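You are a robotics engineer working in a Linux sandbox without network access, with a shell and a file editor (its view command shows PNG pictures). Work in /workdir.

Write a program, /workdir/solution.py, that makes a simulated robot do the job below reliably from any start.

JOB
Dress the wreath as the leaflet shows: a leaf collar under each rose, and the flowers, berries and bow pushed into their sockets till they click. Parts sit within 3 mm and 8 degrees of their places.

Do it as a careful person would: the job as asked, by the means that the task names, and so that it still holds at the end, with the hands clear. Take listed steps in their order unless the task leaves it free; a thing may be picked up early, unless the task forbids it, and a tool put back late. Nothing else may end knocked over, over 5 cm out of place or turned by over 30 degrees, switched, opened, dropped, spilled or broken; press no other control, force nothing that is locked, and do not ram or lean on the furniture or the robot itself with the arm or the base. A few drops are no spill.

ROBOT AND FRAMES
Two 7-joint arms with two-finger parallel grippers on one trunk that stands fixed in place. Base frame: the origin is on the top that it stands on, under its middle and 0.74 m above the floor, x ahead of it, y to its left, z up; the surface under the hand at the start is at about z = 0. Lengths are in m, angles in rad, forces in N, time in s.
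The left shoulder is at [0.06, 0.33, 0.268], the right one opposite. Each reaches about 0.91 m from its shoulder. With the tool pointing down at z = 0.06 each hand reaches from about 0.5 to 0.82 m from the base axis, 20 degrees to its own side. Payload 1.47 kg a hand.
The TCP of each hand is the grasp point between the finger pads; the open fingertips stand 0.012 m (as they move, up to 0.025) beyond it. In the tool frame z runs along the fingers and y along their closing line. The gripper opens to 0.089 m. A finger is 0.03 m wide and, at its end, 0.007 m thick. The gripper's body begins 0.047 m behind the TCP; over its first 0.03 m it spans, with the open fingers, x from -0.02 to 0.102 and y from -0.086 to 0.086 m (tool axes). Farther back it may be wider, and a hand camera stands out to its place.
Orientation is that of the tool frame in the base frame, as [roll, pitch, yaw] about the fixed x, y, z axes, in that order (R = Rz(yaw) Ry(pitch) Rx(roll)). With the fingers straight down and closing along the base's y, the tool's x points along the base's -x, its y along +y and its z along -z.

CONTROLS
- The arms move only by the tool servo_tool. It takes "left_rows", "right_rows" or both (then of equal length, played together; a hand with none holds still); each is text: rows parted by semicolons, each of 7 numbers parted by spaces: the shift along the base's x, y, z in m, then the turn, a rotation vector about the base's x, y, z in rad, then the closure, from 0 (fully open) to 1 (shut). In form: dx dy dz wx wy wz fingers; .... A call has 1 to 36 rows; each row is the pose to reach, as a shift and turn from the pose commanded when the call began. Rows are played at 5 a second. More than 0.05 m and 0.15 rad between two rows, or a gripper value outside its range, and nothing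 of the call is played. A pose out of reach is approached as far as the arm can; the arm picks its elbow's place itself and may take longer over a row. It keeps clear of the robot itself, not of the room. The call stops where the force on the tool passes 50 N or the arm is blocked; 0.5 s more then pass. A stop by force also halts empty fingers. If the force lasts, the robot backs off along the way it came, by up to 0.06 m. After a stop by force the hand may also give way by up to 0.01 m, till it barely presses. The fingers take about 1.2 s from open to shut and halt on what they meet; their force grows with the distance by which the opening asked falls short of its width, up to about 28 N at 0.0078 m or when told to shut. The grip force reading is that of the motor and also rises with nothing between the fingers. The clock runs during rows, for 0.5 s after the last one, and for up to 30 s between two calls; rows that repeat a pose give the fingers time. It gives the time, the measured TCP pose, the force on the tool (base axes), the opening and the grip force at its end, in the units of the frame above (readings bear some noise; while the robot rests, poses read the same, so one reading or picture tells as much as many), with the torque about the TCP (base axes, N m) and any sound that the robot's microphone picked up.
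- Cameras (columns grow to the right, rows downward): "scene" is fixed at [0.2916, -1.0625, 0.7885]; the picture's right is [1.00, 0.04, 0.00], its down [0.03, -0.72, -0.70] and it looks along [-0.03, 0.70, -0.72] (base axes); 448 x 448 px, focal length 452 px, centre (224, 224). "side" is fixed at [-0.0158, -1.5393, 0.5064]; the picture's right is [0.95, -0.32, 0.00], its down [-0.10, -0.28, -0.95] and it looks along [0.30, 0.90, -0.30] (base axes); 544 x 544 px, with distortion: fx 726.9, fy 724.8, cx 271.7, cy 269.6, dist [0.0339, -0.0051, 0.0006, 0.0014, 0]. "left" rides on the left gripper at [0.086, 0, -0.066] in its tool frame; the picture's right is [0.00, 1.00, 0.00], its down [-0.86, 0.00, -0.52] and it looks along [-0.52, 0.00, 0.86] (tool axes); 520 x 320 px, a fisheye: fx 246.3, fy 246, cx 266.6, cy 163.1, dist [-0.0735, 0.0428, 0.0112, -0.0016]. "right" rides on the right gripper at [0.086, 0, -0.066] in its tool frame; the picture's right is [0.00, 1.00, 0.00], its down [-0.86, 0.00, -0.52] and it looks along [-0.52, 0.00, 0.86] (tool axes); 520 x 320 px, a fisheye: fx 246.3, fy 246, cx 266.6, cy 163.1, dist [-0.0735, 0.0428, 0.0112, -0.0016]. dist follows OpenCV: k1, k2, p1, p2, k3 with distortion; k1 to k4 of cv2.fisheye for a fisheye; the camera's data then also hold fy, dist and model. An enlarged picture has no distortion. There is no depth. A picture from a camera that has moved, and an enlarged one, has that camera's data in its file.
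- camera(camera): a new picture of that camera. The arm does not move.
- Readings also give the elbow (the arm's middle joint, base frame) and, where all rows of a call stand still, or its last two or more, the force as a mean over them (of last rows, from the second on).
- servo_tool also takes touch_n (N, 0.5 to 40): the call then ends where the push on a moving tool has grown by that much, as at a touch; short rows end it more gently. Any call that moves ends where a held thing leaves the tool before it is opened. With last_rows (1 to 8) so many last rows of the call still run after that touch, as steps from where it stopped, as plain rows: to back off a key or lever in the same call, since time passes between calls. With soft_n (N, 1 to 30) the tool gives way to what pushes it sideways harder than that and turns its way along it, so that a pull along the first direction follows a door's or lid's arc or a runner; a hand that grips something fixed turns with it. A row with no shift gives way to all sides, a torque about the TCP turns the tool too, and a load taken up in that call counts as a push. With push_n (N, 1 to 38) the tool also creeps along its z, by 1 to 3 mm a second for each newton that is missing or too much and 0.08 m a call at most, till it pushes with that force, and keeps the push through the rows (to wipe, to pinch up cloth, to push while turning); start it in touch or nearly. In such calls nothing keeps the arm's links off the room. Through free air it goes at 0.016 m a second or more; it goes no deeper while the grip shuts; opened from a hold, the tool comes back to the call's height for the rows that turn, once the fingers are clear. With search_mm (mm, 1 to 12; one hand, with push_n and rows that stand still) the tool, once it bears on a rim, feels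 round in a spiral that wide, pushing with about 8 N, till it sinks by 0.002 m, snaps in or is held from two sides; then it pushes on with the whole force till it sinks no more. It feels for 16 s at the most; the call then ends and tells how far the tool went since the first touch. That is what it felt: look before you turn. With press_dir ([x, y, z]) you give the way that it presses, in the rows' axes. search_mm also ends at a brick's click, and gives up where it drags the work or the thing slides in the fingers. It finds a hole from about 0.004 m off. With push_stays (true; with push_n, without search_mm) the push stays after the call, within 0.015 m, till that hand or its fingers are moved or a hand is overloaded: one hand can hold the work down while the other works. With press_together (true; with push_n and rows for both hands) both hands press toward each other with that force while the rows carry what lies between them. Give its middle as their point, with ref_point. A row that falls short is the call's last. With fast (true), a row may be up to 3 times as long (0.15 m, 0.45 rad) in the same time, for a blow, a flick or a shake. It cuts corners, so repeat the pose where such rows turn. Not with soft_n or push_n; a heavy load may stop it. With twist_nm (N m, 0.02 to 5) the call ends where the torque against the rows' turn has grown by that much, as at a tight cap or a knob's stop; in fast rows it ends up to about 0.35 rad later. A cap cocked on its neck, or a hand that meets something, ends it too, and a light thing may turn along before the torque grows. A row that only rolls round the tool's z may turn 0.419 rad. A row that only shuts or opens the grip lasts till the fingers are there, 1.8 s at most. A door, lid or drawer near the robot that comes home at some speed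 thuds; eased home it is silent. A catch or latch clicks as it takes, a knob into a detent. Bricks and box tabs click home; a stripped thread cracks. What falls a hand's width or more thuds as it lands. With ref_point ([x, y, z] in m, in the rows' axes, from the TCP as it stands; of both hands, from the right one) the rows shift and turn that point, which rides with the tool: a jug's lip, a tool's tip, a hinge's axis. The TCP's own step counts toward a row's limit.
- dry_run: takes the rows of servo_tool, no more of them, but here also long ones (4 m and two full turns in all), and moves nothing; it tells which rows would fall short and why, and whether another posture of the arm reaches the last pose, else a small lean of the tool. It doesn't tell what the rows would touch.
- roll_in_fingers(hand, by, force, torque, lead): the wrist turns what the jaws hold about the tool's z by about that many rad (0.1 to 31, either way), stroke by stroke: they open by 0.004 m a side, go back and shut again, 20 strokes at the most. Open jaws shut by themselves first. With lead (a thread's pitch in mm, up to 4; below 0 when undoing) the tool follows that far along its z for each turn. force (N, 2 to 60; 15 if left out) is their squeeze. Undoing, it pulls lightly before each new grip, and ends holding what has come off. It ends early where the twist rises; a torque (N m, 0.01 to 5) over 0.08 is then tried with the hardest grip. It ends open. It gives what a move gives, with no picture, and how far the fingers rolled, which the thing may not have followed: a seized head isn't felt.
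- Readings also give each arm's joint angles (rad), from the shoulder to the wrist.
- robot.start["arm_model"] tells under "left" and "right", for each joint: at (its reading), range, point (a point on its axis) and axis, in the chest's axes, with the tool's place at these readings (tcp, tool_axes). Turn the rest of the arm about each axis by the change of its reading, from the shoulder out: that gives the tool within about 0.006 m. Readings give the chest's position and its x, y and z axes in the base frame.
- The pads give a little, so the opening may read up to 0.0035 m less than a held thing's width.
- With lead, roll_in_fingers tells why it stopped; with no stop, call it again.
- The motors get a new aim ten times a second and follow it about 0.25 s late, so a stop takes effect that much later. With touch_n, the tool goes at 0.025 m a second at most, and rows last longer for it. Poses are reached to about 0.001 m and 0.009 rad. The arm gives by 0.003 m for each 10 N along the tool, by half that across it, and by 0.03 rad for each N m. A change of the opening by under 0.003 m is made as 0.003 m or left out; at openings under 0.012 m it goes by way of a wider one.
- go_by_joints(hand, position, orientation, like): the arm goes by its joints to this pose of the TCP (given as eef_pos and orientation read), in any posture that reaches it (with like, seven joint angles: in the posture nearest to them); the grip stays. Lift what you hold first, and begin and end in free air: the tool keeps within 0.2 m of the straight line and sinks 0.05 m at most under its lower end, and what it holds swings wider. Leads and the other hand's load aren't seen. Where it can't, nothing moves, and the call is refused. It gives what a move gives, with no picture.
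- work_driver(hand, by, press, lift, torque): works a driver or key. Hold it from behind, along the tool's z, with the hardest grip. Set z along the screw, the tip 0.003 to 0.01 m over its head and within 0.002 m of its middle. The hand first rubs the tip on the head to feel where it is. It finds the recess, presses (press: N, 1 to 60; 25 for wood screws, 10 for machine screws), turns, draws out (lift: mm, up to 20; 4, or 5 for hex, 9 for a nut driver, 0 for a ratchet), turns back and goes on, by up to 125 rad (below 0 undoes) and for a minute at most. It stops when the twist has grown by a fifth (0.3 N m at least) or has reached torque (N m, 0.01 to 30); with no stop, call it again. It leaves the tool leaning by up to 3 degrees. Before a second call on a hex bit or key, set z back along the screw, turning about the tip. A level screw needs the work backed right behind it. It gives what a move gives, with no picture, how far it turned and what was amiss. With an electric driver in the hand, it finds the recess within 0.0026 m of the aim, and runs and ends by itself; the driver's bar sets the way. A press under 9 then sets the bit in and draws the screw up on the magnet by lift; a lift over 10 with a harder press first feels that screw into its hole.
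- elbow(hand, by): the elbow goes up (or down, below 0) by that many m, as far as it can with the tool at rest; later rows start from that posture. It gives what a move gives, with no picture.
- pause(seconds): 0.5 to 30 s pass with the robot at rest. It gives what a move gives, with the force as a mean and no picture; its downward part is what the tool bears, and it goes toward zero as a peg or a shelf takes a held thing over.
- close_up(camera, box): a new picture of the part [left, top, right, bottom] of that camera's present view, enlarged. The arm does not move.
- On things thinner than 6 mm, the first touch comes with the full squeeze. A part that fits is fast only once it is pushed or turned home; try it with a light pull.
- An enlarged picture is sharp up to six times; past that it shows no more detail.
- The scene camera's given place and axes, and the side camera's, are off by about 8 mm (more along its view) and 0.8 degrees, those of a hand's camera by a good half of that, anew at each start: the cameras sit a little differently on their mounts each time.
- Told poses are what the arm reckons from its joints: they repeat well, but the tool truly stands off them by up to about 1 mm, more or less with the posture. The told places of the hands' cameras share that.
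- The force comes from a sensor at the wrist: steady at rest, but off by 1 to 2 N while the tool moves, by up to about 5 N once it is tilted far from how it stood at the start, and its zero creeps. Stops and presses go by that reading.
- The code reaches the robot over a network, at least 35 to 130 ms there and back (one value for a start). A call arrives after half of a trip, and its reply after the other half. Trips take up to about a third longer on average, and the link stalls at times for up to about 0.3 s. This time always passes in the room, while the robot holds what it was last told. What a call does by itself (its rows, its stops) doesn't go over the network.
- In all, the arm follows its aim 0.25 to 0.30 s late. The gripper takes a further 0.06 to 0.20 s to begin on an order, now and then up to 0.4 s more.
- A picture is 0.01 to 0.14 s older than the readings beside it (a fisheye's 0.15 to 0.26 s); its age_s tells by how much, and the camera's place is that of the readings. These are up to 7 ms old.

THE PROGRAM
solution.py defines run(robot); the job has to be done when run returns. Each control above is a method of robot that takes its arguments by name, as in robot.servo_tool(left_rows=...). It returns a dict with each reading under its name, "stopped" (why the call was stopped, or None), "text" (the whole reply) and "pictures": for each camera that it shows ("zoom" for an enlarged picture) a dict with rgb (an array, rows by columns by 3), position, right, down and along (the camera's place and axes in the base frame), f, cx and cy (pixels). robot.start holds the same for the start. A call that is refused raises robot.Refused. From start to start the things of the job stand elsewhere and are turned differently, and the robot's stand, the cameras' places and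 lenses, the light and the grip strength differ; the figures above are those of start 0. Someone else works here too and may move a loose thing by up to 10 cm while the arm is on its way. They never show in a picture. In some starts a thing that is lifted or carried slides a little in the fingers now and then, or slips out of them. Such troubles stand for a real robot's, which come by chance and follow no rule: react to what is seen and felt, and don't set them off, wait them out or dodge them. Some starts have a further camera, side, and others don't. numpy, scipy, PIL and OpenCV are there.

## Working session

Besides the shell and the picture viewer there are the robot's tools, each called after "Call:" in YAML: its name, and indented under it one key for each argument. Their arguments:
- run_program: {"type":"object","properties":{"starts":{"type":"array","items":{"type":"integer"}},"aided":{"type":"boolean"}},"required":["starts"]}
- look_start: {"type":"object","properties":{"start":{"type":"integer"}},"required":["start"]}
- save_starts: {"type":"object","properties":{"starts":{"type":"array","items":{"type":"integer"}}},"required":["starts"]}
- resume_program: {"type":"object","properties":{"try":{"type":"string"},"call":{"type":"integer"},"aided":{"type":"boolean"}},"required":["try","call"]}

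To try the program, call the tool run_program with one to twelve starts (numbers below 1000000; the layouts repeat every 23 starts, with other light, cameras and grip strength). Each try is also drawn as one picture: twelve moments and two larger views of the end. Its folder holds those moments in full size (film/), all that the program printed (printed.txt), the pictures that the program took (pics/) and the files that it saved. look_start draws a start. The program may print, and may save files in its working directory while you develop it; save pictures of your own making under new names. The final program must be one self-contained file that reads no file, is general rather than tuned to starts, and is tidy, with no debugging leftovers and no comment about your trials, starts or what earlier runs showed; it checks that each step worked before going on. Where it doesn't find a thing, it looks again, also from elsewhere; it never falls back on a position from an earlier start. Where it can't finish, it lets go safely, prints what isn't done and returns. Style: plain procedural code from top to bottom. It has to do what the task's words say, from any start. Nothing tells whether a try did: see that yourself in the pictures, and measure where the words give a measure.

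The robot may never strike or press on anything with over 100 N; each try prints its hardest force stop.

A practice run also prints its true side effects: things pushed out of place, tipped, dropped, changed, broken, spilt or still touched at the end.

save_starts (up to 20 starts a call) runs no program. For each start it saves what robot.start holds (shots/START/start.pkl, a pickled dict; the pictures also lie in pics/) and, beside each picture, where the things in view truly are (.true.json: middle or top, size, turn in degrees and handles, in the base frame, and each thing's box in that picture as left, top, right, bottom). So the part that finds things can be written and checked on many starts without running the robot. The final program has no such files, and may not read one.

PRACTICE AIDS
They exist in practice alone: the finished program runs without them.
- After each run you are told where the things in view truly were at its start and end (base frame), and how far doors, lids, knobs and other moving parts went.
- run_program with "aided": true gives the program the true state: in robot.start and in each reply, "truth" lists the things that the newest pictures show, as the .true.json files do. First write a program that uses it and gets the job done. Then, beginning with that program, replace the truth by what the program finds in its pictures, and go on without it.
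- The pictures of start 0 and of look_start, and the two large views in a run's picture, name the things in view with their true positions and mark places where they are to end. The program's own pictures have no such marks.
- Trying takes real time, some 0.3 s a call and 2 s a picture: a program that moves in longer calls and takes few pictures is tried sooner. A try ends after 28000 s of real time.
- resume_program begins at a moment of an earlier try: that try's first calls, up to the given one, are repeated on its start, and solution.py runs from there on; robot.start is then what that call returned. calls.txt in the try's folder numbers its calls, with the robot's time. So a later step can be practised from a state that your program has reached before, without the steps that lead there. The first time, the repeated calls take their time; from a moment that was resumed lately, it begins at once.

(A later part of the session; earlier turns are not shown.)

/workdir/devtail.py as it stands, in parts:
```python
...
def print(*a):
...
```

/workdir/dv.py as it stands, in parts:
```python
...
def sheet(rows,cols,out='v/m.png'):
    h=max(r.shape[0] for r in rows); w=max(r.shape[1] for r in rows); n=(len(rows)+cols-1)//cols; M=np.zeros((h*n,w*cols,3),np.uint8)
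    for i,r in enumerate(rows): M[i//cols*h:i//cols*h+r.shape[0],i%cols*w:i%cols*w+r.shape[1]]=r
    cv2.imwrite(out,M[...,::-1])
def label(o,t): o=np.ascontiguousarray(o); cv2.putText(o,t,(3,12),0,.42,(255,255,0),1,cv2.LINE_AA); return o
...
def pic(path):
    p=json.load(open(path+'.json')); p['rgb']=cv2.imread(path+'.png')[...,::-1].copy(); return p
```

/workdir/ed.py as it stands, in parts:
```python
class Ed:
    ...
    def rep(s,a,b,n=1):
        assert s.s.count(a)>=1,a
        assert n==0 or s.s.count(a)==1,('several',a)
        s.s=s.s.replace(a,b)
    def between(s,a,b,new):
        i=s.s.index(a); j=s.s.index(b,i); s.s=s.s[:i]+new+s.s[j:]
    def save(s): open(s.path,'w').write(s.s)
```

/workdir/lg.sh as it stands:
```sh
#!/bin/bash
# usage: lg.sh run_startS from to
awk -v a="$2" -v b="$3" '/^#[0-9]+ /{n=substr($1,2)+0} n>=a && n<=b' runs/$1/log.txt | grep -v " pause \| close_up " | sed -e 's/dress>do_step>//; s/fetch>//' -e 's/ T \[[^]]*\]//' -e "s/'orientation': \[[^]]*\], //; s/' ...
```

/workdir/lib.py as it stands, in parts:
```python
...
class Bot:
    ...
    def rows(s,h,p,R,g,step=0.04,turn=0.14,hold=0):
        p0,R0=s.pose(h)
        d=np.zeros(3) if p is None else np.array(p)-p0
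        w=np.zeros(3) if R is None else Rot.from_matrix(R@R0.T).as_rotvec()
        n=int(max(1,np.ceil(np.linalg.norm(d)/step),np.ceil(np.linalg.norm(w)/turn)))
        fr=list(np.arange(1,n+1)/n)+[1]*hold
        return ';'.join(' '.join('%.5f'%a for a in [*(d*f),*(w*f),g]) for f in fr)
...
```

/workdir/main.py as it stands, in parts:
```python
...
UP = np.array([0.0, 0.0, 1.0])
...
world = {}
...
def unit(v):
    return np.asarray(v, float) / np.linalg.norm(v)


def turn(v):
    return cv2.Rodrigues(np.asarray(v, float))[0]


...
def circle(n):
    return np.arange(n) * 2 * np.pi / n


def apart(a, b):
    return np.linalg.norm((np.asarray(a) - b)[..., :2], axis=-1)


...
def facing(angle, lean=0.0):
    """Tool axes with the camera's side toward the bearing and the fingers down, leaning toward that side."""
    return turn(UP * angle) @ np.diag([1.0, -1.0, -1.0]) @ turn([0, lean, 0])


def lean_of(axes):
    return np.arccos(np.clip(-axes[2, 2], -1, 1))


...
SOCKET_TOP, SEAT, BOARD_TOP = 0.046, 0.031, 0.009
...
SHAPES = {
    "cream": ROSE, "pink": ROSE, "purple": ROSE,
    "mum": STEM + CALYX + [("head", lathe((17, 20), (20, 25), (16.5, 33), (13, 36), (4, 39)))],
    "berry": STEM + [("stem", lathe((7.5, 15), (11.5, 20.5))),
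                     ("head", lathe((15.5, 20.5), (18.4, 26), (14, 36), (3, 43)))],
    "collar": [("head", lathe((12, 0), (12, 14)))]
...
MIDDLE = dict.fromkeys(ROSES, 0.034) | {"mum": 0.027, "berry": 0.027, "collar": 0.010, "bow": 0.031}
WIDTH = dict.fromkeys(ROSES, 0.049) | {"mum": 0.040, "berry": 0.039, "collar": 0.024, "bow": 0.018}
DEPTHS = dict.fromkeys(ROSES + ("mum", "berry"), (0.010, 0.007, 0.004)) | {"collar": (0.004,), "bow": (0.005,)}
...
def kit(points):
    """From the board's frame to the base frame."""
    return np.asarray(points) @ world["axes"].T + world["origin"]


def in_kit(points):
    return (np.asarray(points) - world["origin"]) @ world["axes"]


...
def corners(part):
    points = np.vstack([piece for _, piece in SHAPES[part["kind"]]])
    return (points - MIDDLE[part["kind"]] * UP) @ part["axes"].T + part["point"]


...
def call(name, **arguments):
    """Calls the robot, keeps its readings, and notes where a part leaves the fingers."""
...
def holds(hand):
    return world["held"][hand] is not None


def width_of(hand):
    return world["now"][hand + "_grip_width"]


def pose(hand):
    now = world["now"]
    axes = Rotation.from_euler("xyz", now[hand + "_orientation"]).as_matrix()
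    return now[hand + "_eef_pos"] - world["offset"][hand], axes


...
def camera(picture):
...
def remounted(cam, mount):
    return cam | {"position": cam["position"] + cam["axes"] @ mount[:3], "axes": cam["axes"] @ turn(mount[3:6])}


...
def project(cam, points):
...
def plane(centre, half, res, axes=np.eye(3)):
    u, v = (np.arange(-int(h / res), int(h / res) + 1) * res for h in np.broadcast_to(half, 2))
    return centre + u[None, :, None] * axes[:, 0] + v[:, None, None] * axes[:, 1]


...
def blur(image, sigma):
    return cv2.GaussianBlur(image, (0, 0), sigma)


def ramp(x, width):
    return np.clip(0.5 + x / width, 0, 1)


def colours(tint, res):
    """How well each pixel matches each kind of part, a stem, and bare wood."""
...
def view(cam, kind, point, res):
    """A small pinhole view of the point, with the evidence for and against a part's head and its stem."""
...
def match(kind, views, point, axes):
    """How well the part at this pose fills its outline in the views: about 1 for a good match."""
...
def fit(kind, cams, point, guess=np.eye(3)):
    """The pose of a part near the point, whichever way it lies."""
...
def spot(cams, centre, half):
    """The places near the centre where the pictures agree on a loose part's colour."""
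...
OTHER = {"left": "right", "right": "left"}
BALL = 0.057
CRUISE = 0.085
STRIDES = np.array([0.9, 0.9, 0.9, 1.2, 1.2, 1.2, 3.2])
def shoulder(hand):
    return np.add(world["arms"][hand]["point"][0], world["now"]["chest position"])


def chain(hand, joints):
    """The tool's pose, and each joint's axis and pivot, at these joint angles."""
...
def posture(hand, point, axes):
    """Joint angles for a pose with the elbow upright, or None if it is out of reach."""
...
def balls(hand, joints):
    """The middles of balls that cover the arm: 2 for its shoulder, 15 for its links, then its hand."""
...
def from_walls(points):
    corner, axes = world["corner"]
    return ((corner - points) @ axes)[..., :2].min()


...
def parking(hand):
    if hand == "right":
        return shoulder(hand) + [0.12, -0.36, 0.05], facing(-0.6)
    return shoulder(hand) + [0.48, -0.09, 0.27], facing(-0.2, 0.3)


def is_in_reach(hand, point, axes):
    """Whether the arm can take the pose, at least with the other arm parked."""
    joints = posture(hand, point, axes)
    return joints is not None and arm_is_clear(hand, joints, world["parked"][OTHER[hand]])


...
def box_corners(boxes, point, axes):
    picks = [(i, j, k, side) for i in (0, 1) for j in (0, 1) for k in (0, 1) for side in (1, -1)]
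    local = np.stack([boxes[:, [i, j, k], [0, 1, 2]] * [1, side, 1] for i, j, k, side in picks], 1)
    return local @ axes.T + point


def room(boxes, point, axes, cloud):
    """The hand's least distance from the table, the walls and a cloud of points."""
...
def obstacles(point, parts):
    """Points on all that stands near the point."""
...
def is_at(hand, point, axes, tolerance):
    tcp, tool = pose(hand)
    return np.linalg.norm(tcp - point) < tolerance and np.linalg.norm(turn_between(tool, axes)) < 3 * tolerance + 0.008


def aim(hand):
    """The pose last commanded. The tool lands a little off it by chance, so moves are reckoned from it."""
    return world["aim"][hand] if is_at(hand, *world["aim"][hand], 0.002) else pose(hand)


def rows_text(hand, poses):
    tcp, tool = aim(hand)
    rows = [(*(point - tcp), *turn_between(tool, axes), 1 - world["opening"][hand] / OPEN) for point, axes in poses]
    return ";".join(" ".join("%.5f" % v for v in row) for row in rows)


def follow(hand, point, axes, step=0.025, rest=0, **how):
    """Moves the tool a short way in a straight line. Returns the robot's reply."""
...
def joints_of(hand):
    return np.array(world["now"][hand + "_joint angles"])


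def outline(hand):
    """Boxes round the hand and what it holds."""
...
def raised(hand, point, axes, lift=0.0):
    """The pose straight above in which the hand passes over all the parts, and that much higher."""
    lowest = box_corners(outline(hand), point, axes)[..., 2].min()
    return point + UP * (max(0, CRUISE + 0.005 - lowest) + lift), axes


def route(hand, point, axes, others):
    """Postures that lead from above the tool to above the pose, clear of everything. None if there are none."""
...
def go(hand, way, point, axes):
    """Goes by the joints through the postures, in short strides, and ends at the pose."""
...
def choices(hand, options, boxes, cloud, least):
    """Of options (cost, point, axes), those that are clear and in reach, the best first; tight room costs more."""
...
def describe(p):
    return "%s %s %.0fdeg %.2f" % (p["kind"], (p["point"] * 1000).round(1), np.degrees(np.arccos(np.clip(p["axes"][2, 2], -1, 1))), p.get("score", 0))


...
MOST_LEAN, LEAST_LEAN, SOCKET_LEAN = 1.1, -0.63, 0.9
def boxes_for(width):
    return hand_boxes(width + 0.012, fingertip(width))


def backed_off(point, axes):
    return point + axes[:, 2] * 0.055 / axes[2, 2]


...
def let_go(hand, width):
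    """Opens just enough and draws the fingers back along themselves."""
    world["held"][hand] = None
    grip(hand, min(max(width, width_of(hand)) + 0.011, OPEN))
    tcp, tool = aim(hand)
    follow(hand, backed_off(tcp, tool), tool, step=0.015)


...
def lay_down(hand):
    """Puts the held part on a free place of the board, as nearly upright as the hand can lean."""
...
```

```bash
cd /workdir && cat > pics.py <<'EOF'
# python pics.py run_startS size cols call... : sheet of the program's pictures, by call number of log.txt
import sys,re,glob
from dv import *
def files(run):
    calls=[int(l.split()[0][1:]) for l in open(f'runs/{run}/log.txt') if re.match(r'#\d+ \S+ \S* ?(close_up|camera) ',l)]
    fs=sorted([f[:-4] for f in glob.glob(f'runs/{run}/pics/*.png') if not f.split('/')[-1].startswith('000_')],key=lambda f:int(f.split('/')[-1].split('_')[0]))
    assert len(calls)==len(fs),(len(calls),len(fs))
    return dict(zip(calls,fs))
if __name__=='__main__':
    F=files(sys.argv[1]); n=int(sys.argv[2]); rows=[]
    for a in sys.argv[4:]:
        lo,hi=(map(int,a.split('-')) if '-' in a else (int(a),int(a)))
        for c in [c for c in F if lo<=c<=hi]:
            o=pic(F[c])['rgb']; o=cv2.resize(o,(n*o.shape[1]//o.shape[0],n),interpolation=cv2.INTER_AREA); rows.append(label((255*(o/255.)**.7).astype(np.uint8),str(c)))
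    sheet(rows,int(sys.argv[3]))
EOF
python pics.py 022_start2 330 3 730-766
```

```text
(no output)
```

View /workdir/v/m.png

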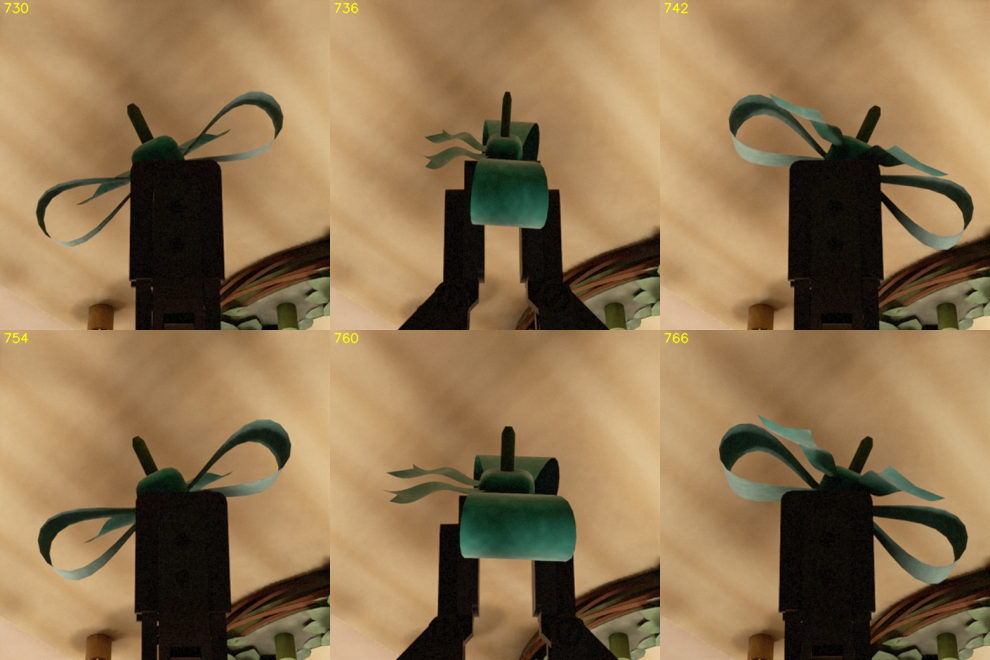

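```bash
cd /workdir; sed -n '112,135p' runs/022_start0/out.txt | cut -c1-200; cat > t_look.py <<'EOF'
# python t_look.py run_startS lookcall kind x y z : evidence pictures
from pics import *
import main as M, pickle
def load(run,call):
    cks=sorted(int(f.split('_')[-1][:-4]) for f in glob.glob(f'runs/{run}/ck_*.pkl')); ck=max(c for c in cks if c<call)
    M.world.update(pickle.load(open(f'runs/{run}/ck_{ck}.pkl','rb')))
    F=files(run); cams=[]; hands={int(l.split()[0][1:]):('left' if "'left'" in l else 'right') for l in open(f'runs/{run}/log.txt') if re.match(r'#\d+ \S+ \S* ?(close_up|camera) ',l)}
    for c in [c for c in F if ck<c<=call]:
        p=pic(F[c]); h=hands[c]; cam=M.remounted(M.camera(p),M.world['mount'][h]); cam['position']=cam['position']-M.world['offset'][h]; cam['rgb']=p['rgb']; cams.append(cam)
    return cams
def show(cams,kind,point,part=None,n=200):
    rows=[]
    for cam in cams:
        v=M.view(cam,kind,point,.0005); half={"bow": 0.07, "collar": 0.055}.get(kind, 0.047)
        uv=M.project(cam,M.plane(point,half,.0005,v['axes'])).astype(np.float32); o=cv2.remap(cam['rgb'],uv[...,0],uv[...,1],cv2.INTER_LINEAR); o=(255*(o/255.)**.7).astype(np.uint8)
        e=np.dstack([np.clip(v['head']/.0005**2,0,1)*255,np.clip(v['stem']/.0005**2/3,0,1)*255,np.clip(-v['head']/.0005**2,0,1)*160]).astype(np.uint8)
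        if part:
            for name,P in M.SHAPES[kind]:
                q=M.project(v,(P-M.MIDDLE[kind]*M.UP)@part['axes'].T+part['point']); cv2.polylines(e,[cv2.convexHull(np.rint(q*16).astype(np.int32))],True,(255,255,255),1,cv2.LINE_AA,4)
        rows+= [cv2.resize(o,(n,n)),cv2.resize(e,(n,n))]
    return rows
if __name__=='__main__':
    rows=[]
    for a in sys.argv[1:]:
        run,call,kind,x,y,z=a.split(':'); cams=load(run,int(call)); p=np.array([x,y,z],float)/1000
        part=M.fit(kind,cams,p); print(M.describe(part)); rows+=show(cams,kind,p,part)
    sheet(rows,6)
EOF
python t_look.py 022_start0:433:cream:463:78:19 022_start0:780:cream:310:37:30 022_start0:801:cream:310:37:30 022_start0:721:cream:310:37:30
```

```text
#433    look right ['cream [463.4  78.2  18.7] 179deg 0.84']
#437    grasp lean 29 askew 150 room 1.8
#440    check 1.04 [0.2 1.  0. ]
#441    reached [-0.5 -0.5 -0.2]
#442    width 0.0488 [-0.3, -0.8, -0.1]
#451    laid down, lean 63, tilt 87, height -1.3
#453 cream [328.5  29.6  28.8] 0deg 1.00 0
#458    sight 8 [-0.7 -0.8  0. ]
#467    look right ['cream [329.5  35.3  28. ] 22deg 0.21']
#467 pink [ 394.5 -503.9   42. ] 2deg 0.92 0
#471    sight 4 [-2.2  0.   0. ]
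#480    look right ['pink [ 394.8 -504.7   42.1] 2deg 1.04', 'mum [ 468.5 -410.3   36.4] 10deg 1.05', 'berry [ 308.  -574.7   36. ] 5deg 0.90', 'berry [ 405.5 -440.9   36. ] 4deg 0.92']
#483    grasp lean 2 askew 0 room 10.4
#486    check 1.17 [0. 0. 0.]
#487    reached [-0.2  0.2  0.2]
#488    width 0.0472 [0.0, -0.6, -0.2]
#509    measured pink moved [-0.1  0.4 -0.2] turned [ 3. -2. -0.] contrast [0.73 0.77 0.72] aside [-2.75  0.25]
#514    socket 4 lean 3
#515    probe [0. 0.] height 1.2
#516    push 10 height -0.3 True
#519 pink in socket 4 at 750 s
#519 pink [ 401.4 -650.4   42.7] 0deg 0.95 0
#523    sight 10 [-0.8 -0.9  0. ]
#533    look right ['pink [ 401.9 -650.4   43. ] 2deg 1.05', 'purple [ 301.5 -713.1   34.5] 2deg 1.07', 'berry [ 307.1 -575.2   35.2] 0deg 0.82']
cream [463.8  78.   18.7] 179deg 0.84
cream [309.3  37.5  30.1] 85deg 0.41
cream [309.7  37.5  30.5] 84deg 0.23
cream [310.8  37.6  30.1] 85deg 0.44
```

View /workdir/v/m.png

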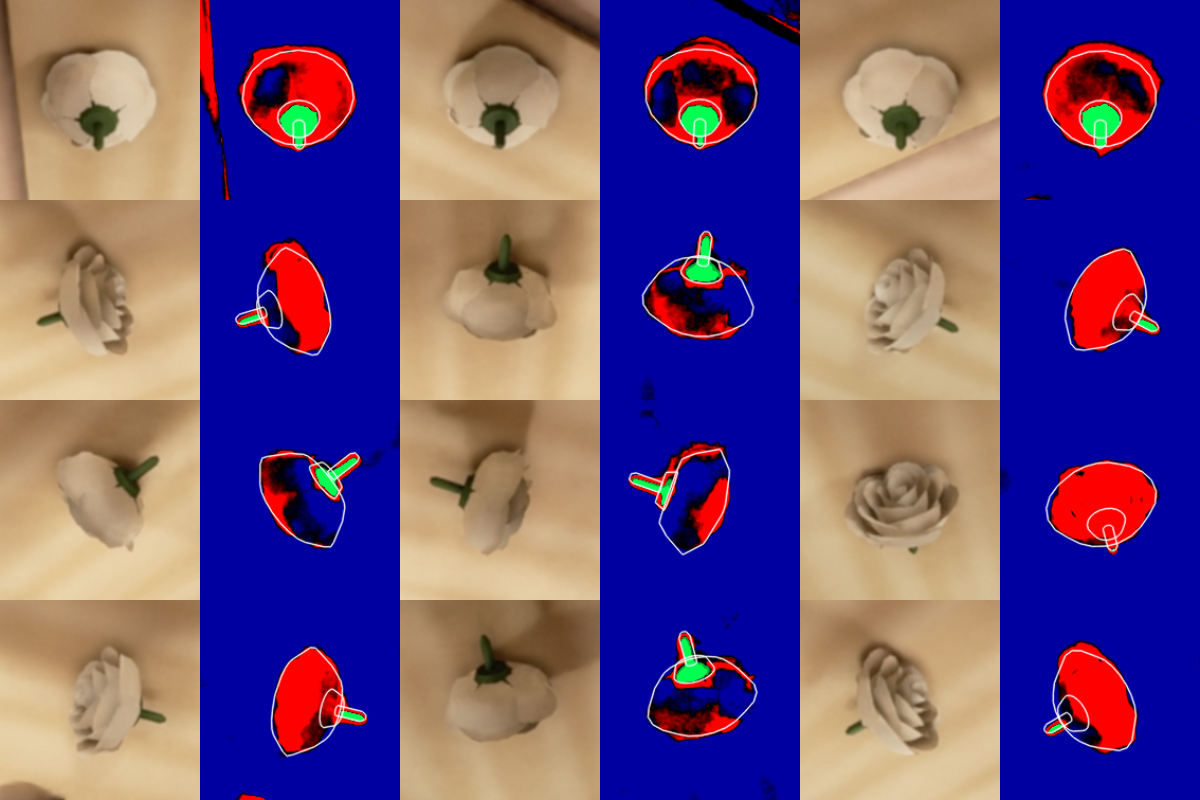

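```bash
cd /workdir && cat > t_cream.py <<'EOF'
from t_look import *
import ast
S=[]
for run in ['020_start%d'%s for s in (0,1,2,3,10,15)]+['022_start%d'%s for s in (0,2,3,4,10,15)]:
    for l in open(f'runs/{run}/out.txt'):
        m=re.match(r"#(\d+)\s+look \w+ (\[.*\])",l)
        if not m: continue
        for d in ast.literal_eval(m.group(2)):
            q=re.match(r"cream \[(.*)\] (\d+)deg (\S+)",d)
            if q:
                p=np.array(q.group(1).split(),float)/1000; sc=float(q.group(3)); tilt=int(q.group(2))
                real=sc>0.7 or (run=='022_start0' and abs(p[0]-.31)<.003 and abs(p[1]-.037)<.003)
                if not real: continue
                try: cams=load(run,int(m.group(1)))
                except Exception as e: print(run,e); break
                cams=cams[-3:]
                part=M.fit('cream',cams,p)
                for cam in cams:
                    v=M.view(cam,'cream',part['point'],.0005); lab=np.zeros(v['head'].shape,np.uint8)
                    for name,P in M.SHAPES['cream']:
                        uv=M.project(v,(P-M.MIDDLE['cream']*M.UP)@part['axes'].T+part['point']); t=np.zeros_like(lab); cv2.fillConvexPoly(t,cv2.convexHull(np.rint(uv*16).astype(np.int32)),1,shift=4); lab|=t*(1 if name=='head' else 2)
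                    S.append((run,int(m.group(1)),tilt,part['point'],v['tints'],lab))
                print(run,m.group(1),M.describe(part))
pickle.dump(S,open('data/cream.pkl','wb'))
EOF
time python t_cream.py | awk '{print $1,$2,$(NF-1),$NF}' | tr '\n' ';'
```

```text
020_start0 292 1deg 1.09;020_start0 336 2deg 1.00;020_start0 378 3deg 1.01;020_start0 424 0deg 1.11;020_start0 467 48deg 0.79;020_start0 498 48deg 0.84;020_start0 1407 48deg 0.76;020_start1 380 1deg 1.11;020_start1 422 3deg 1.05;020_start1 461 2deg 1.05;020_start1 500 2deg 1.07;020_start1 540 3deg 1.05;020_start1 576 45deg 0.82;020_start1 596 3deg 1.13;020_start1 703 50deg 0.78;020_start1 753 52deg 0.80;020_start1 766 179deg 1.19;020_start1 810 179deg 1.22;020_start1 820 179deg 1.10;020_start1 849 47deg 0.78;020_start1 849 179deg 0.72;020_start1 883 48deg 0.77;020_start1 883 180deg 0.73;020_start1 919 48deg 0.76;020_start1 919 179deg 0.81;020_start1 951 48deg 0.78;020_start1 951 180deg 0.80;020_start1 984 48deg 0.78;020_start1 984 179deg 0.79;020_start1 1020 47deg 0.78;020_start1 1020 180deg 0.77;020_start1 1056 47deg 0.77;020_start1 1056 179deg 0.74;020_start1 1371 50deg 0.73;020_start1 1411 179deg 0.80;020_start1 1450 179deg 1.31;020_start1 1485 180deg 0.80;020_start3 265 47deg 1.02;020_start3 322 3deg 1.13;020_start15 304 1deg 0.97;020_start15 377 1deg 0.96;022_start0 334 2deg 1.10;022_start0 385 1deg 1.12;022_start0 421 179deg 0.87;022_start0 433 179deg 0.84;022_start0 721 84deg 0.44;022_start0 733 83deg 0.56;022_start0 780 84deg 0.42;022_start0 801 1deg 0.06;022_start2 294 9deg 0.74;022_start2 329 1deg 1.12;022_start2 532 35deg 0.77;022_start2 619 12deg 0.68;022_start2 661 48deg 0.78;022_start3 280 46deg 0.98;022_start3 348 2deg 1.13;022_start4 274 3deg 1.07;022_start4 329 3deg 1.13;022_start10 283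 2deg 0.98;022_start10 283 1deg 1.00;022_start10 336 1deg 1.03;022_start15 288 2deg 1.00;022_start15 348 1deg 0.97;
real	0m26.112s
user	0m25.360s
sys	0m0.481s
```

```bash
cd /workdir && cat > t_cream2.py <<'EOF'
from dv import *
S=pickle.load(open('data/cream.pkl','rb'))
rows=[]
k=np.ones((7,7),np.uint8)
for run in sorted({s[0] for s in S if s[0].startswith('022')}|{'020_start1'}):
    for ax in (0,1):
        im=np.full((260,300,3),0,np.float32)
        for ch,sel in ((2,lambda lab:cv2.dilate(lab,k)==0),(0,lambda lab:cv2.erode(np.uint8(lab==1),k)==1)):
            P=np.vstack([t[sel(lab)] for r,c,tilt,p,t,lab in S if r==run and (r,c)!=('022_start0',801)])
            if ax==0: H=np.histogram2d(-P[:,1],P[:,0],(260,300),[(-.45,.2),(-.2,.2)])[0]
            else: H=np.histogram2d(-P[:,1],P[:,2],(260,300),[(-.45,.2),(-1.2,.5)])[0]
            im[...,ch]=np.clip(np.log1p(H/H.sum()*3e5)/5,0,1)*255
        im[...,1]=im[...,2]*.8
        im[180,:]=90; im[:,150 if ax==0 else 212]=90
        rows.append(label(im.astype(np.uint8),run+(' b/a' if ax==0 else ' b/light')))
sheet(rows,4)
EOF
python t_cream2.py
```

```text
(no output)
```

View /workdir/v/m.png

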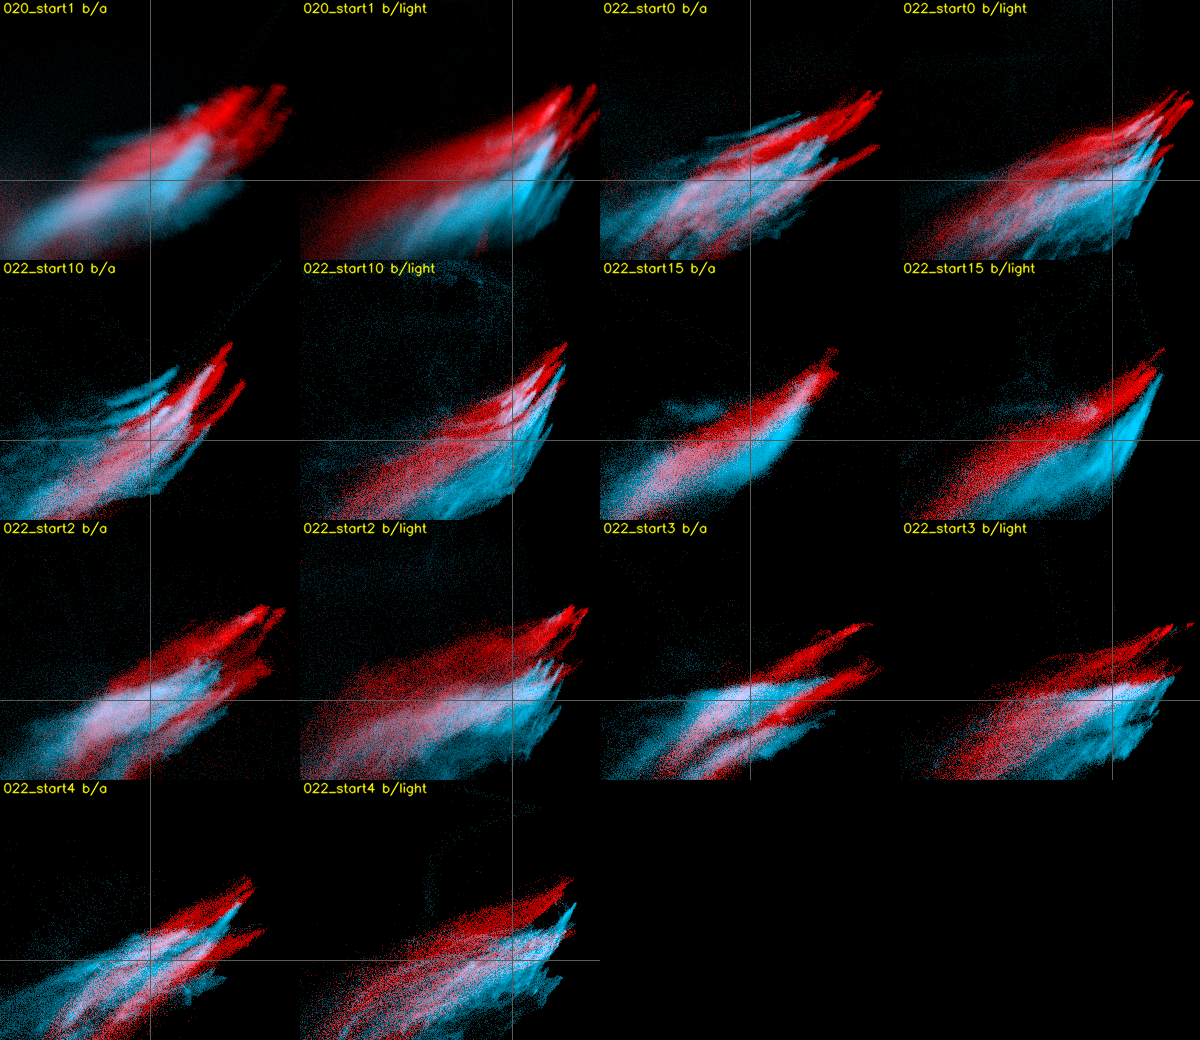

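```bash
cd /workdir && python - <<'EOF'
s=open('t_cream.py').read()
s=s.replace("S.append((run,int(m.group(1)),tilt,part['point'],v['tints'],lab))","""g=M.plane(part['point'],.047,.0005,v['axes']); r=g-cam['position']; hit=cam['position']+r*((.009-cam['position'][2])/r[...,2])[...,None]
                    S.append((run,int(m.group(1)),tilt,part['point'],v['tints'],lab,M.in_kit(hit)))""")
open('t_cream.py','w').write(s)
EOF
python t_cream.py >/dev/null; cat > t_cream3.py <<'EOF'
from dv import *
import main as M
from scipy.optimize import minimize
S=pickle.load(open('data/cream.pkl','rb')); res=.0005
k=np.ones((7,7),np.uint8); rng=np.random.default_rng(0)
data={0:[],1:[]}
for r,c,tilt,p,t,lab,hit in S:
    if (r,c)==('022_start0',801): continue
    if r=='020_start1' and c>860 and c%3: continue
    col=M.colours(t,res); plain=col['wood']>.8
    edge=(abs(hit[...,:2])-M.BOARD).max(2)
    box=np.ones((15,15),np.uint8); light=t[...,2]
    petals = cv2.erode(M.blur(abs(light - M.blur(light, 3)) * col['wood'], 3), box)
    for on,reg in ((1,edge<-.004),(0,edge>.012)):
        if (reg&plain&(lab==0)).sum()<6000: continue
        bg=np.median(t[reg&plain],0); d=t-bg
        F=np.dstack([d,np.minimum(d[...,2],0),np.minimum(petals,.03)])
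        for y,sel in ((0,cv2.dilate(lab,k)==0),(1,cv2.erode(np.uint8(lab==1),k)==1)):
            m=sel&plain&reg; X=np.c_[F[m],col['cream'][m]]
            if len(X)>300: X=X[rng.choice(len(X),min(len(X),len(X)//10))]; data[on].append(np.c_[X,np.full(len(X),y),np.full(len(X),tilt)])
for on in (1,0):
    D=np.vstack(data[on]); y=D[:,-2]; tilt=D[:,-1]; old=D[:,-3]; wt=np.where(y>0,np.where(tilt>60,3,1),1.)
    print('board' if on else 'table',len(D),y.mean(),'old: fp %.3f miss up %.3f miss side %.3f'%((old[y==0]>.5).mean(),(old[(y==1)&(tilt<60)]<.5).mean(),(old[(y==1)&(tilt>60)]<.5).mean()))
    for cols in ([0,1,2,4],[0,1,2,3,4],[1,2,4]):
        X=np.c_[D[:,cols],np.ones(len(D))]
        def f(w): z=X@w*30; return (wt*np.logaddexp(0,-(2*y-1)*z)).mean(), X.T@(wt*(1/(1+np.exp(-z))-y))*30/len(y)
        w=minimize(f,np.zeros(X.shape[1]),jac=True).x; z=X@w
        print('  ',cols,w.round(3),'fp %.3f miss up %.3f miss side %.3f'%((z[y==0]>0).mean(),(z[(y==1)&(tilt<60)]<0).mean(),(z[(y==1)&(tilt>60)]<0).mean()))
EOF
python t_cream3.py
```

```text
board 436578 0.14409109025191374 old: fp 0.020 miss up 0.025 miss side 0.201
   [0, 1, 2, 4] [ 1.242  1.653 -0.592  5.549 -0.193] fp 0.015 miss up 0.030 miss side 0.125
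   [0, 1, 2, 3, 4] [ 1.651  1.635 -0.943  0.371  5.957 -0.167] fp 0.014 miss up 0.036 miss side 0.109
   [1, 2, 4] [ 1.872 -0.366  6.695 -0.189] fp 0.018 miss up 0.048 miss side 0.135
table 47225 0.08844891476971943 old: fp 0.008 miss up 0.001 miss side nan
   [0, 1, 2, 4] [ 6.319 -2.044 -0.437 11.942 -0.472] fp 0.001 miss up 0.008 miss side nan
   [0, 1, 2, 3, 4] [ 6.482 -2.231 -0.905  0.624 11.121 -0.403] fp 0.001 miss up 0.007 miss side nan
   [1, 2, 4] [-0.493  0.256 15.099 -0.235] fp 0.006 miss up 0.116 miss side nan/workdir/t_cream3.py:23: RuntimeWarning: Mean of empty slice.
  print('board' if on else 'table',len(D),y.mean(),'old: fp %.3f miss up %.3f miss side %.3f'%((old[y==0]>.5).mean(),(old[(y==1)&(tilt<60)]<.5).mean(),(old[(y==1)&(tilt>60)]<.5).mean()))
numpy/_core/_methods.py:144: RuntimeWarning: invalid value encountered in scalar divide
  ret = ret.dtype.type(ret / rcount)
/workdir/t_cream3.py:28: RuntimeWarning: Mean of empty slice.
  print('  ',cols,w.round(3),'fp %.3f miss up %.3f miss side %.3f'%((z[y==0]>0).mean(),(z[(y==1)&(tilt<60)]<0).mean(),(z[(y==1)&(tilt>60)]<0).mean()))
```

```bash
cd /workdir && cp main.py old_main3.py && cat ed.py && cat > e1.py <<'EOF'
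from ed import Ed
e=Ed()
# cream
e.between('''    # Cream is only a little paler''','''    # A stem in shadow''','''    def above_surroundings(x):
        x = np.uint8(np.clip(128 + 400 * x * plain, 0, 255))
        return (np.float32(x) - cv2.medianBlur(x, min(int(0.055 / res), 100) * 2 + 1)) / 400

    # Cream is only a little paler than wood, so its petals' edges count too. What is merely greyer is left open.
    box = np.ones((int(0.0035 / res) * 2 + 1,) * 2, np.uint8)
    pale, grey = above_surroundings(a + 0.1 * b - 0.2 * light), above_surroundings(0.7 * a + b - 0.36 * light)
    petals = cv2.erode(blur(abs(light - blur(light, 0.0015 / res)) * plain, 0.0015 / res), box)
    c["cream"] = plain * ramp(pale + 3 * np.minimum(petals, 0.03) - 0.065, 0.05)
    c["grey"] = plain * ramp(grey - 0.05, 0.05)

''')
e.rep('''    head, stem, wood = c[kind], c["stem"] * (1 - c[kind]), np.maximum(c["wood"] - c[kind], 0)
''','''    head, stem, wood = c[kind], c["stem"] * (1 - c[kind]), np.maximum(c["wood"] - c[kind], 0)
    if kind == "cream":
        wood *= 1 - c["grey"]
''')
# arm clearance as a number
e.between('def arm_is_clear','def parking','''def clearance(hand, joints, others):
    """The arm's room to spare from the table, the walls, the leaflet and the balls of the other arm."""
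    middles = balls(hand, joints)
    links = middles[2:17]
    return min(from_walls(links), links[:, 2].min() - 0.07, cdist(links, world["leaflet points"]).min() - 0.01,
               cdist(middles[2:], others).min() - BALL - 0.015) - BALL


''')
e.between('def is_in_reach','def fingertip','''def is_in_reach(hand, point, axes, others=None):
    """Whether the arm can take the pose beside the other arm's balls, or else with that arm parked."""
    joints = posture(hand, point, axes)
    return joints is not None and clearance(hand, joints, world["parked"][OTHER[hand]] if others is None else others) > 0


''')
e.between('def route(','def go(','''def route(hand, poses, others):
    """Postures that lead from above the tool to above the first pose, clear of everything. None if there are none."""
    boxes, start = outline(hand), joints_of(hand)

    def spare(joints):
        tcp, tool, _, _ = chain(hand, joints)
        return min(box_corners(boxes, tcp, tool)[..., 2].min() - CRUISE + 0.01, clearance(hand, joints, others),
                   room(boxes, tcp, tool, world["tall"]) - 0.008)

    def over(end, lift):
        point, axes = raised(hand, *end, lift)
        inward = unit((shoulder(hand) - point) * [1, 1, 0]) * (apart(point, shoulder(hand)) > 0.45)
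        return posture(hand, point + 0.5 * lift * inward, axes)

    goal = over(poses[0], 0)
    if goal is None or spare(goal) < -0.006 or not all(is_in_reach(hand, *p, others) for p in poses):
        return None
    least = min(0, spare(start) - 0.002, spare(goal) - 0.001)
    hub = posture(hand, shoulder(hand) * [1, 0.6, 0] + [0.36, 0, 0.25], facing(0))
    for lift in (0.05, 0.11, 0.2):
        first, last = over(pose(hand), lift), over(poses[0], lift)
        for stops in ([], [last], [first], [first, last], [hub], [first, hub, last]):
            way = [start] + stops + [goal]
            if all(stop is not None for stop in stops) and all(
                    spare(joints) > least for a, b in zip(way, way[1:])
                    for joints in np.linspace(a, b, int(np.max(abs(b - a) / STRIDES) * 8) + 2)[1:]):
                return way
    return None


def travel(hand, point, axes, then=()):
    """Takes the tool to the pose, if that and the poses to follow are in reach. The other arm makes way."""
    other, load, poses = OTHER[hand], world["held"][hand], [(point, axes), *then]
    if not is_at(hand, *raised(hand, *aim(hand)), 0.006):
        follow(hand, *raised(hand, *aim(hand)))
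    if load and not holds(hand):
        return False
    way = route(hand, poses, balls(other, joints_of(other)))
    if way is None and not is_at(other, *parking(other), 0.02) and route(hand, poses, world["parked"][other]):
        if go(other, route(other, [parking(other)], balls(hand, joints_of(hand))), *parking(other)):
            way = route(hand, poses, balls(other, joints_of(other)))
    if not go(hand, way, *raised(hand, point, axes)) or (load and not holds(hand)):
        return False
    drop = raised(hand, point, axes)[0][2] - point[2]
    if drop > 0 or then:
        if "every row is in reach" not in call("dry_run", **{hand + "_rows": rows_text(hand, poses)})["text"]:
            return False
    if drop > 0.02:
        follow(hand, point, axes, step=0.005, rest=1, touch_n=6)
    elif not is_at(hand, point, axes, 0.002):
        follow(hand, point, axes, step=0.015, rest=1)
    return is_at(hand, point, axes, 0.004) and world["held"][hand] is load


''')
e.between('def choices(','# ---------------------------------------------------------------- finding the wreath','''def choices(hand, options, boxes, cloud, least):
    """Of options (cost, point, axes), those that are clear and that the arm can reach and back out of, the best first.

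    Tight room and a stretched arm add to the cost.
    """
    tool = pose(hand)[1]
    queue = [(cost + 0.01 * (3 - np.sum(tool * axes)), i, "room") for i, (cost, _, axes) in enumerate(options)]
    heapq.heapify(queue)
    while queue:
        cost, i, to_check = heapq.heappop(queue)
        _, point, axes = options[i]
        if to_check == "room":
            space = room(boxes, point, axes, cloud)
            if space >= least:
                heapq.heappush(queue, (cost + 100 * max(0, 0.008 - space), i, "reach"))
        elif to_check == "reach":
            if is_in_reach(hand, point, axes) and is_in_reach(hand, backed_off(point, axes), axes):
                elbow = posture(hand, backed_off(point, axes), axes)[3]
                heapq.heappush(queue, (cost + 0.3 * max(0, 1.5 - elbow), i, "nothing"))
        else:
            yield point, axes


''')
e.rep('''    world["parts"] = spot(cams, world["origin"], (0.36, 0.64))
''','''    if cams:
        world["parts"] = spot(cams, world["origin"], (0.36, 0.64))
''')
e.rep('''            depths = np.array(DEPTHS[kind]) - 0.015 * abs(askew) * (kind == "collar")
''','''            depths = np.array(DEPTHS[kind]) - {"collar": 0.015, "bow": 0.009}.get(kind, 0) * abs(np.sin(askew))
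''')
e.rep('''    if not is_at(hand, point, axes, 0.003) or''','''    if not is_at(hand, point, axes, 0.004) or''')
e.between('def lay_down','# ---------------------------------------------------------------- fitting a part to the wreath','''def lay_down(hand):
    """Puts the held part on a free place of the board, as nearly upright as the hand can lean."""
    held, boxes, stands = world["held"][hand], boxes_for(width_of(hand)), []
    for lean, sideways in itertools.product(np.arange(-1.1, 1.11, 0.1), (0, 0.15, -0.15, 0.4, -0.4, 0.7, -0.7)):
        tool = facing(0, lean) @ turn([sideways, 0, 0])
        part_low, hand_low = (corners(held) @ tool[2]).min(), box_corners(boxes, 0, tool)[..., 2].min()
        low = min(part_low, hand_low - 0.004)
        cost = np.arccos(np.clip(tool[2] @ held["axes"][:, 2], -1, 1)) + 40 * (part_low - low) + 0.1 * abs(sideways)
        if lean_of(tool) < MOST_LEAN + 0.01 and part_low - low < 0.025:
            stands += [(cost, low, turn(UP * spin) @ tool) for spin in circle(24)]
    places = kit(plane(np.array([0, 0.29, BOARD_TOP]), (0.1, 0.06), 0.02).reshape(-1, 3))
    taken = [part["point"] for part in world["parts"]] + [world["origin"]]
    for _ in range(4):
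        space = np.min([apart(places, point) for point in taken], 0)
        place = places[np.argmax(np.minimum(space, 0.12) - 0.05 * apart(places, kit([0, 0.27, 0])))]
        taken.append(place)
        options = [(cost, place - tool @ held["point"] * [1, 1, 0] - low * UP, tool) for cost, low, tool in stands]
        for point, tool in itertools.islice(choices(hand, options, boxes, obstacles(place, world["parts"]), 0.002), 40):
            if travel(hand, point + 0.03 * UP, tool, [(point, tool), (backed_off(point, tool), tool)]):
                follow(hand, point - 0.003 * UP, tool, step=0.003, touch_n=3)
                print("   laid down, lean %.0f, tilt %.0f, height %.1f" % (np.degrees(lean_of(tool)), np.degrees(np.arccos(np.clip(tool[2] @ held["axes"][:, 2], -1, 1))), 1000 * (pose(hand)[0] - point)[2]))
                if holds(hand) and pose(hand)[0][2] < point[2] + 0.015:
                    let_go(hand, WIDTH[held["kind"]])
                    world["parts"].append({"kind": held["kind"], "point": place + 0.02 * UP, "axes": np.eye(3), "score": 1})
            if not holds(hand):
                return
            if world["now"]["stopped"]:
                break


''')
e.rep('''    kind, width = world["held"][hand]["kind"], width_of(hand)
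    for attempt''','''    kind = world["held"][hand]["kind"]
    for attempt''')
e.rep('''holds(hand) and abs(width_of(hand) - width) < 0.005 and insert''','''holds(hand) and insert''')
e.rep('''        return sum(apart(part["point"], point) < 0.03 for point in tried)''','''        return sum(old["kind"] == part["kind"] and apart(old["point"], part["point"]) < 0.03 for old in tried)''')
e.rep('''            tried.append(part["point"])''','''            tried.append(part)''')
e.rep('''    if min(apart(point, shoulder("left")), apart(point, shoulder("right")), apart(point, np.zeros(3)) - 0.04) < 0.085:''','''    if min(apart(point, shoulder(hand)) for hand in OTHER) < 0.085:''')
e.save()
EOF
python e1.py && grep -n "arm_is_clear" main.py; python t_look.py 022_start0:433:cream:463:78:19 022_start0:780:cream:310:37:30 022_start0:801:cream:310:37:30 022_start0:721:cream:310:37:30 022_start0:467:cream:320:35:28 022_start2:294:cream:336:-587:40 022_start2:824:cream:319:25:20; python - <<'EOF'
import pickle
w=pickle.load(open('/workdir/runs/022_start2/ck_702.pkl','rb')); print(w['now'].keys())
EOF
```

```text
class Ed:
    def __init__(s,path='main.py'): s.path=path; s.s=open(path).read()
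    def rep(s,a,b,n=1):
        assert s.s.count(a)>=1,a
        assert n==0 or s.s.count(a)==1,('several',a)
        s.s=s.s.replace(a,b)
    def between(s,a,b,new):
        i=s.s.index(a); j=s.s.index(b,i); s.s=s.s[:i]+new+s.s[j:]
    def save(s): open(s.path,'w').write(s.s)
cream [463.5  78.6  19. ] 179deg 1.06
cream [308.5  37.2  31.5] 84deg 0.58
cream [310.   37.5  31. ] 82deg 0.45
cream [310.6  37.3  31. ] 83deg 0.61
cream [329.8  31.5  31.5] 83deg 0.57
cream [ 344.7 -589.5   29.1] 10deg 0.79
cream [321.5  24.5   3.6] 147deg 0.48
dict_keys(['stopped', 'text', 'clock', 'left_eef_pos', 'left_orientation', 'left_ft_force', 'left_wrist_torque', 'left_grip_width', 'left_grip_force', 'left_joint angles', 'left_elbow', 'right_eef_pos', 'right_orientation', 'right_ft_force', 'right_wrist_torque', 'right_grip_width', 'right_grip_force', 'right_joint angles', 'right_elbow', 'chest position', 'chest axes', 'arm_model', 'left_mean force', 'right_mean force', '1.10 times; it has an f, cx and cy of its own', '1.11 times; it has an f, cx and cy of its own', '1.09 times; it has an f, cx and cy of its own', '1.12 times; it has an f, cx and cy of its own', 'taken', '4.09 times; it has an f, cx and cy of its own', '1.37 times; it has an f, cx and cy of its own', '1.38 times; it has an f, cx and cy of its own', 'every row is in reach', "right joints allow a turn about the tool's z of", '2.20 times; it has an f, cx and cy of its own', '4.04 times; it has an f, cx and cy of its own', '2.15 times; it has an f, cx and cy of its own', 'stopped in row 6 (right hand)', '4.07 times; it has an f, cx and cy of its own', '2.13 times; it has an f, cx and cy of its own', '4.02 times; it has an f, cx and cy of its own', '4.03 times; it has an f, cx and cy of its own', "left joints allow a turn about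 the tool's z of", '2.14 times; it has an f, cx and cy of its own', '4.05 times; it has an f, cx and cy of its own', '2.00 times; it has an f, cx and cy of its own', '5.55 times; it has an f, cx and cy of its own', 'heard', 'stopped in row 5 (right hand)', '4.08 times; it has an f, cx and cy of its own', '2.04 times; it has an f, cx and cy of its own', '5.48 times; it has an f, cx and cy of its own', 'stopped in row 14 (right hand)', 'stopped in row 9 (right hand)', '4.06 times; it has an f, cx and cy of its own', '2.06 times; it has an f, cx and cy of its own', 'stopped in row 7 (right hand)', '2.01 times; it has an f, cx and cy of its own', 'stopped in row 8 (right hand)', '2.02 times; it has an f, cx and cy of its own', '2.17 times; it has an f, cx and cy of its own', 'stopped in row 12 (right hand)', 'right hand out of reach, approached as far as the arm can', '2.05 times; it has an f, cx and cy of its own'])
```

```bash
cd /workdir && grep -A9 "^#[0-9]* cream" runs/022_start2/out.txt | grep -v "sight\|check\|reached\|probe" | cut -c1-190 | head -48; python t_look.py 022_start2:294:cream:336:-587:40 022_start2:532:cream:330:30:30 022_start2:619:cream:330:30:30 022_start0:801:cream:310:37:30
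```

```text
#266 cream [ 546.2 -387.1   34. ] 0deg 0.57 0
#282    look right ['mum [ 440.  -455.2   36.3] 6deg 0.93']
#282 cream [ 343.7 -588.1   34. ] 0deg 0.80 0
#294    look right ['cream [ 345.7 -593.3   33.9] 81deg 0.89', 'pink [ 327.8 -669.5   32. ] 48deg 0.84', 'purple [ 380.2 -655.6   45. ] 3deg 1.10', 'purple [ 380.2 -655.6   45.1] 3deg 1.11',
#297    grasp lean 31 askew 50 room 3.7
#300 cream [ 202.7 -601.6   34. ] 0deg 0.60 0
#315    look right ['cream [ 182.  -606.6    1. ] 157deg 0.59', 'cream [ 182.5 -606.4    0.8] 157deg 0.59', 'berry [ 220.7 -515.5   36.1] 3deg 0.90', 'berry [ 308.  -503.1   36.7] 2deg 0.93'
#316 cream [ 498.2 -688.6   34. ] 0deg 0.79 0
#329    look right ['cream [ 491.5 -685.6   43.5] 3deg 1.11']
#332    grasp lean 3 askew 0 room 12.0
#337    width 0.0476 [0.1, -0.4, -0.1]
#359    measured cream moved [0.7 0.4 0.2] turned [-0. -1.  0.] contrast [0.78 0.81 0.79] aside [1.25 0.  ]
#363    socket 6 lean 1
--
#367 cream in socket 6 at 560 s
#367 pink [ 471.2 -574.6   34. ] 0deg 0.85 0
#380    look right ['pink [ 464.4 -575.6   45.5] 1deg 1.05', 'purple [ 379.7 -655.5   46. ] 4deg 0.94', 'purple [ 521.7 -503.6   34. ] 6deg 1.12']
#382    grasp lean 1 askew 0 room 23.2
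#387    width 0.0488 [0.0, -0.2, -0.1]
#408    measured pink moved [-0.4  0.1  0.6] turned [-0. -1. -0.] contrast [0.76 0.78 0.78] aside [1. 0.]
#413    socket 4 lean 1
--
#571 cream [ 342.8 -590.3   28. ] 37deg 0.77 1
#584    look right ['cream [ 343.  -589.9   28.5] 9deg 0.68', 'berry [ 341.5 -547.3   23.9] 179deg 1.50', 'berry [ 307.8 -503.3   35.8] 1deg 0.85', 'collar [ 335.1 -550.4   11.6] 85deg -0.14
#587    grasp lean 9 askew 0 room 5.9
#590 cream [ 182.  -606.6    1. ] 157deg 0.59 1
#605    look right ['cream [ 184.6 -606.3   -5. ] 156deg 0.47', 'cream [ 184.7 -602.9   -4.5] 147deg 0.47', 'berry [ 221.  -515.1   35.9] 2deg 0.90', 'bow [ 170.1 -619.3   36.1] 32deg 1.43']
#605 cream [ 343.  -589.9   28.5] 9deg 0.68 2
#619    look right ['cream [ 345.9 -593.4   34.3] 81deg 0.87', 'berry [ 341.5 -547.    23.9] 178deg 1.44', 'berry [ 308.1 -503.4   36. ] 1deg 0.86', 'collar [ 346.9 -536.9   13.8] 68deg -0.1
#622    grasp lean 34 askew 50 room 7.6
#627    width 0.0488 [0.1, -0.5, 0.0]
#640    measured cream moved [-0.1 -0.4  2.8] turned [ 0. -4.  0.] contrast [0.82 0.72 0.68] aside [0.75 0.5 ]
#648    laid down, lean 52, tilt 3, height -0.8
#650 cream [329.9  29.9  29.3] 0deg 1.00 0
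#661    look right ['cream [317.    8.8  31.9] 48deg 0.78']
#664    grasp lean 18 askew 30 room 8.8
#669    width 0.0473 [0.0, -0.6, -0.1]
#687    measured cream moved [ 1.  -0.2  0.3] turned [ 0.  2. -0.] contrast [0.7  0.84 0.79] aside [1.25 0.  ]
--
#697 cream in socket 8 at 1032 s
#697 bow [ 170.1 -619.3   36.1] 32deg 1.43 0
#713    look right ['berry [ 220.6 -515.3   36.9] 1deg 0.77', 'bow [ 170.  -619.4   36.8] 32deg 1.46']
#716    grasp lean 15 askew 30 room 17.0
#721    width 0.0145 [0.0, -0.1, 0.1]
#742    measured bow moved [2.8 0.4 1.2] turned [-4. -3. -1.] contrast [0.75 0.55 0.83] aside [1.   0.25]
#747    socket 0 lean 27
cream [ 344.7 -589.5   29.1] 10deg 0.79
cream [330.  30.  30.] 0deg 0.00
cream [317.5   9.2   2. ] 89deg 0.12
cream [310.   37.5  31. ] 82deg 0.45
```

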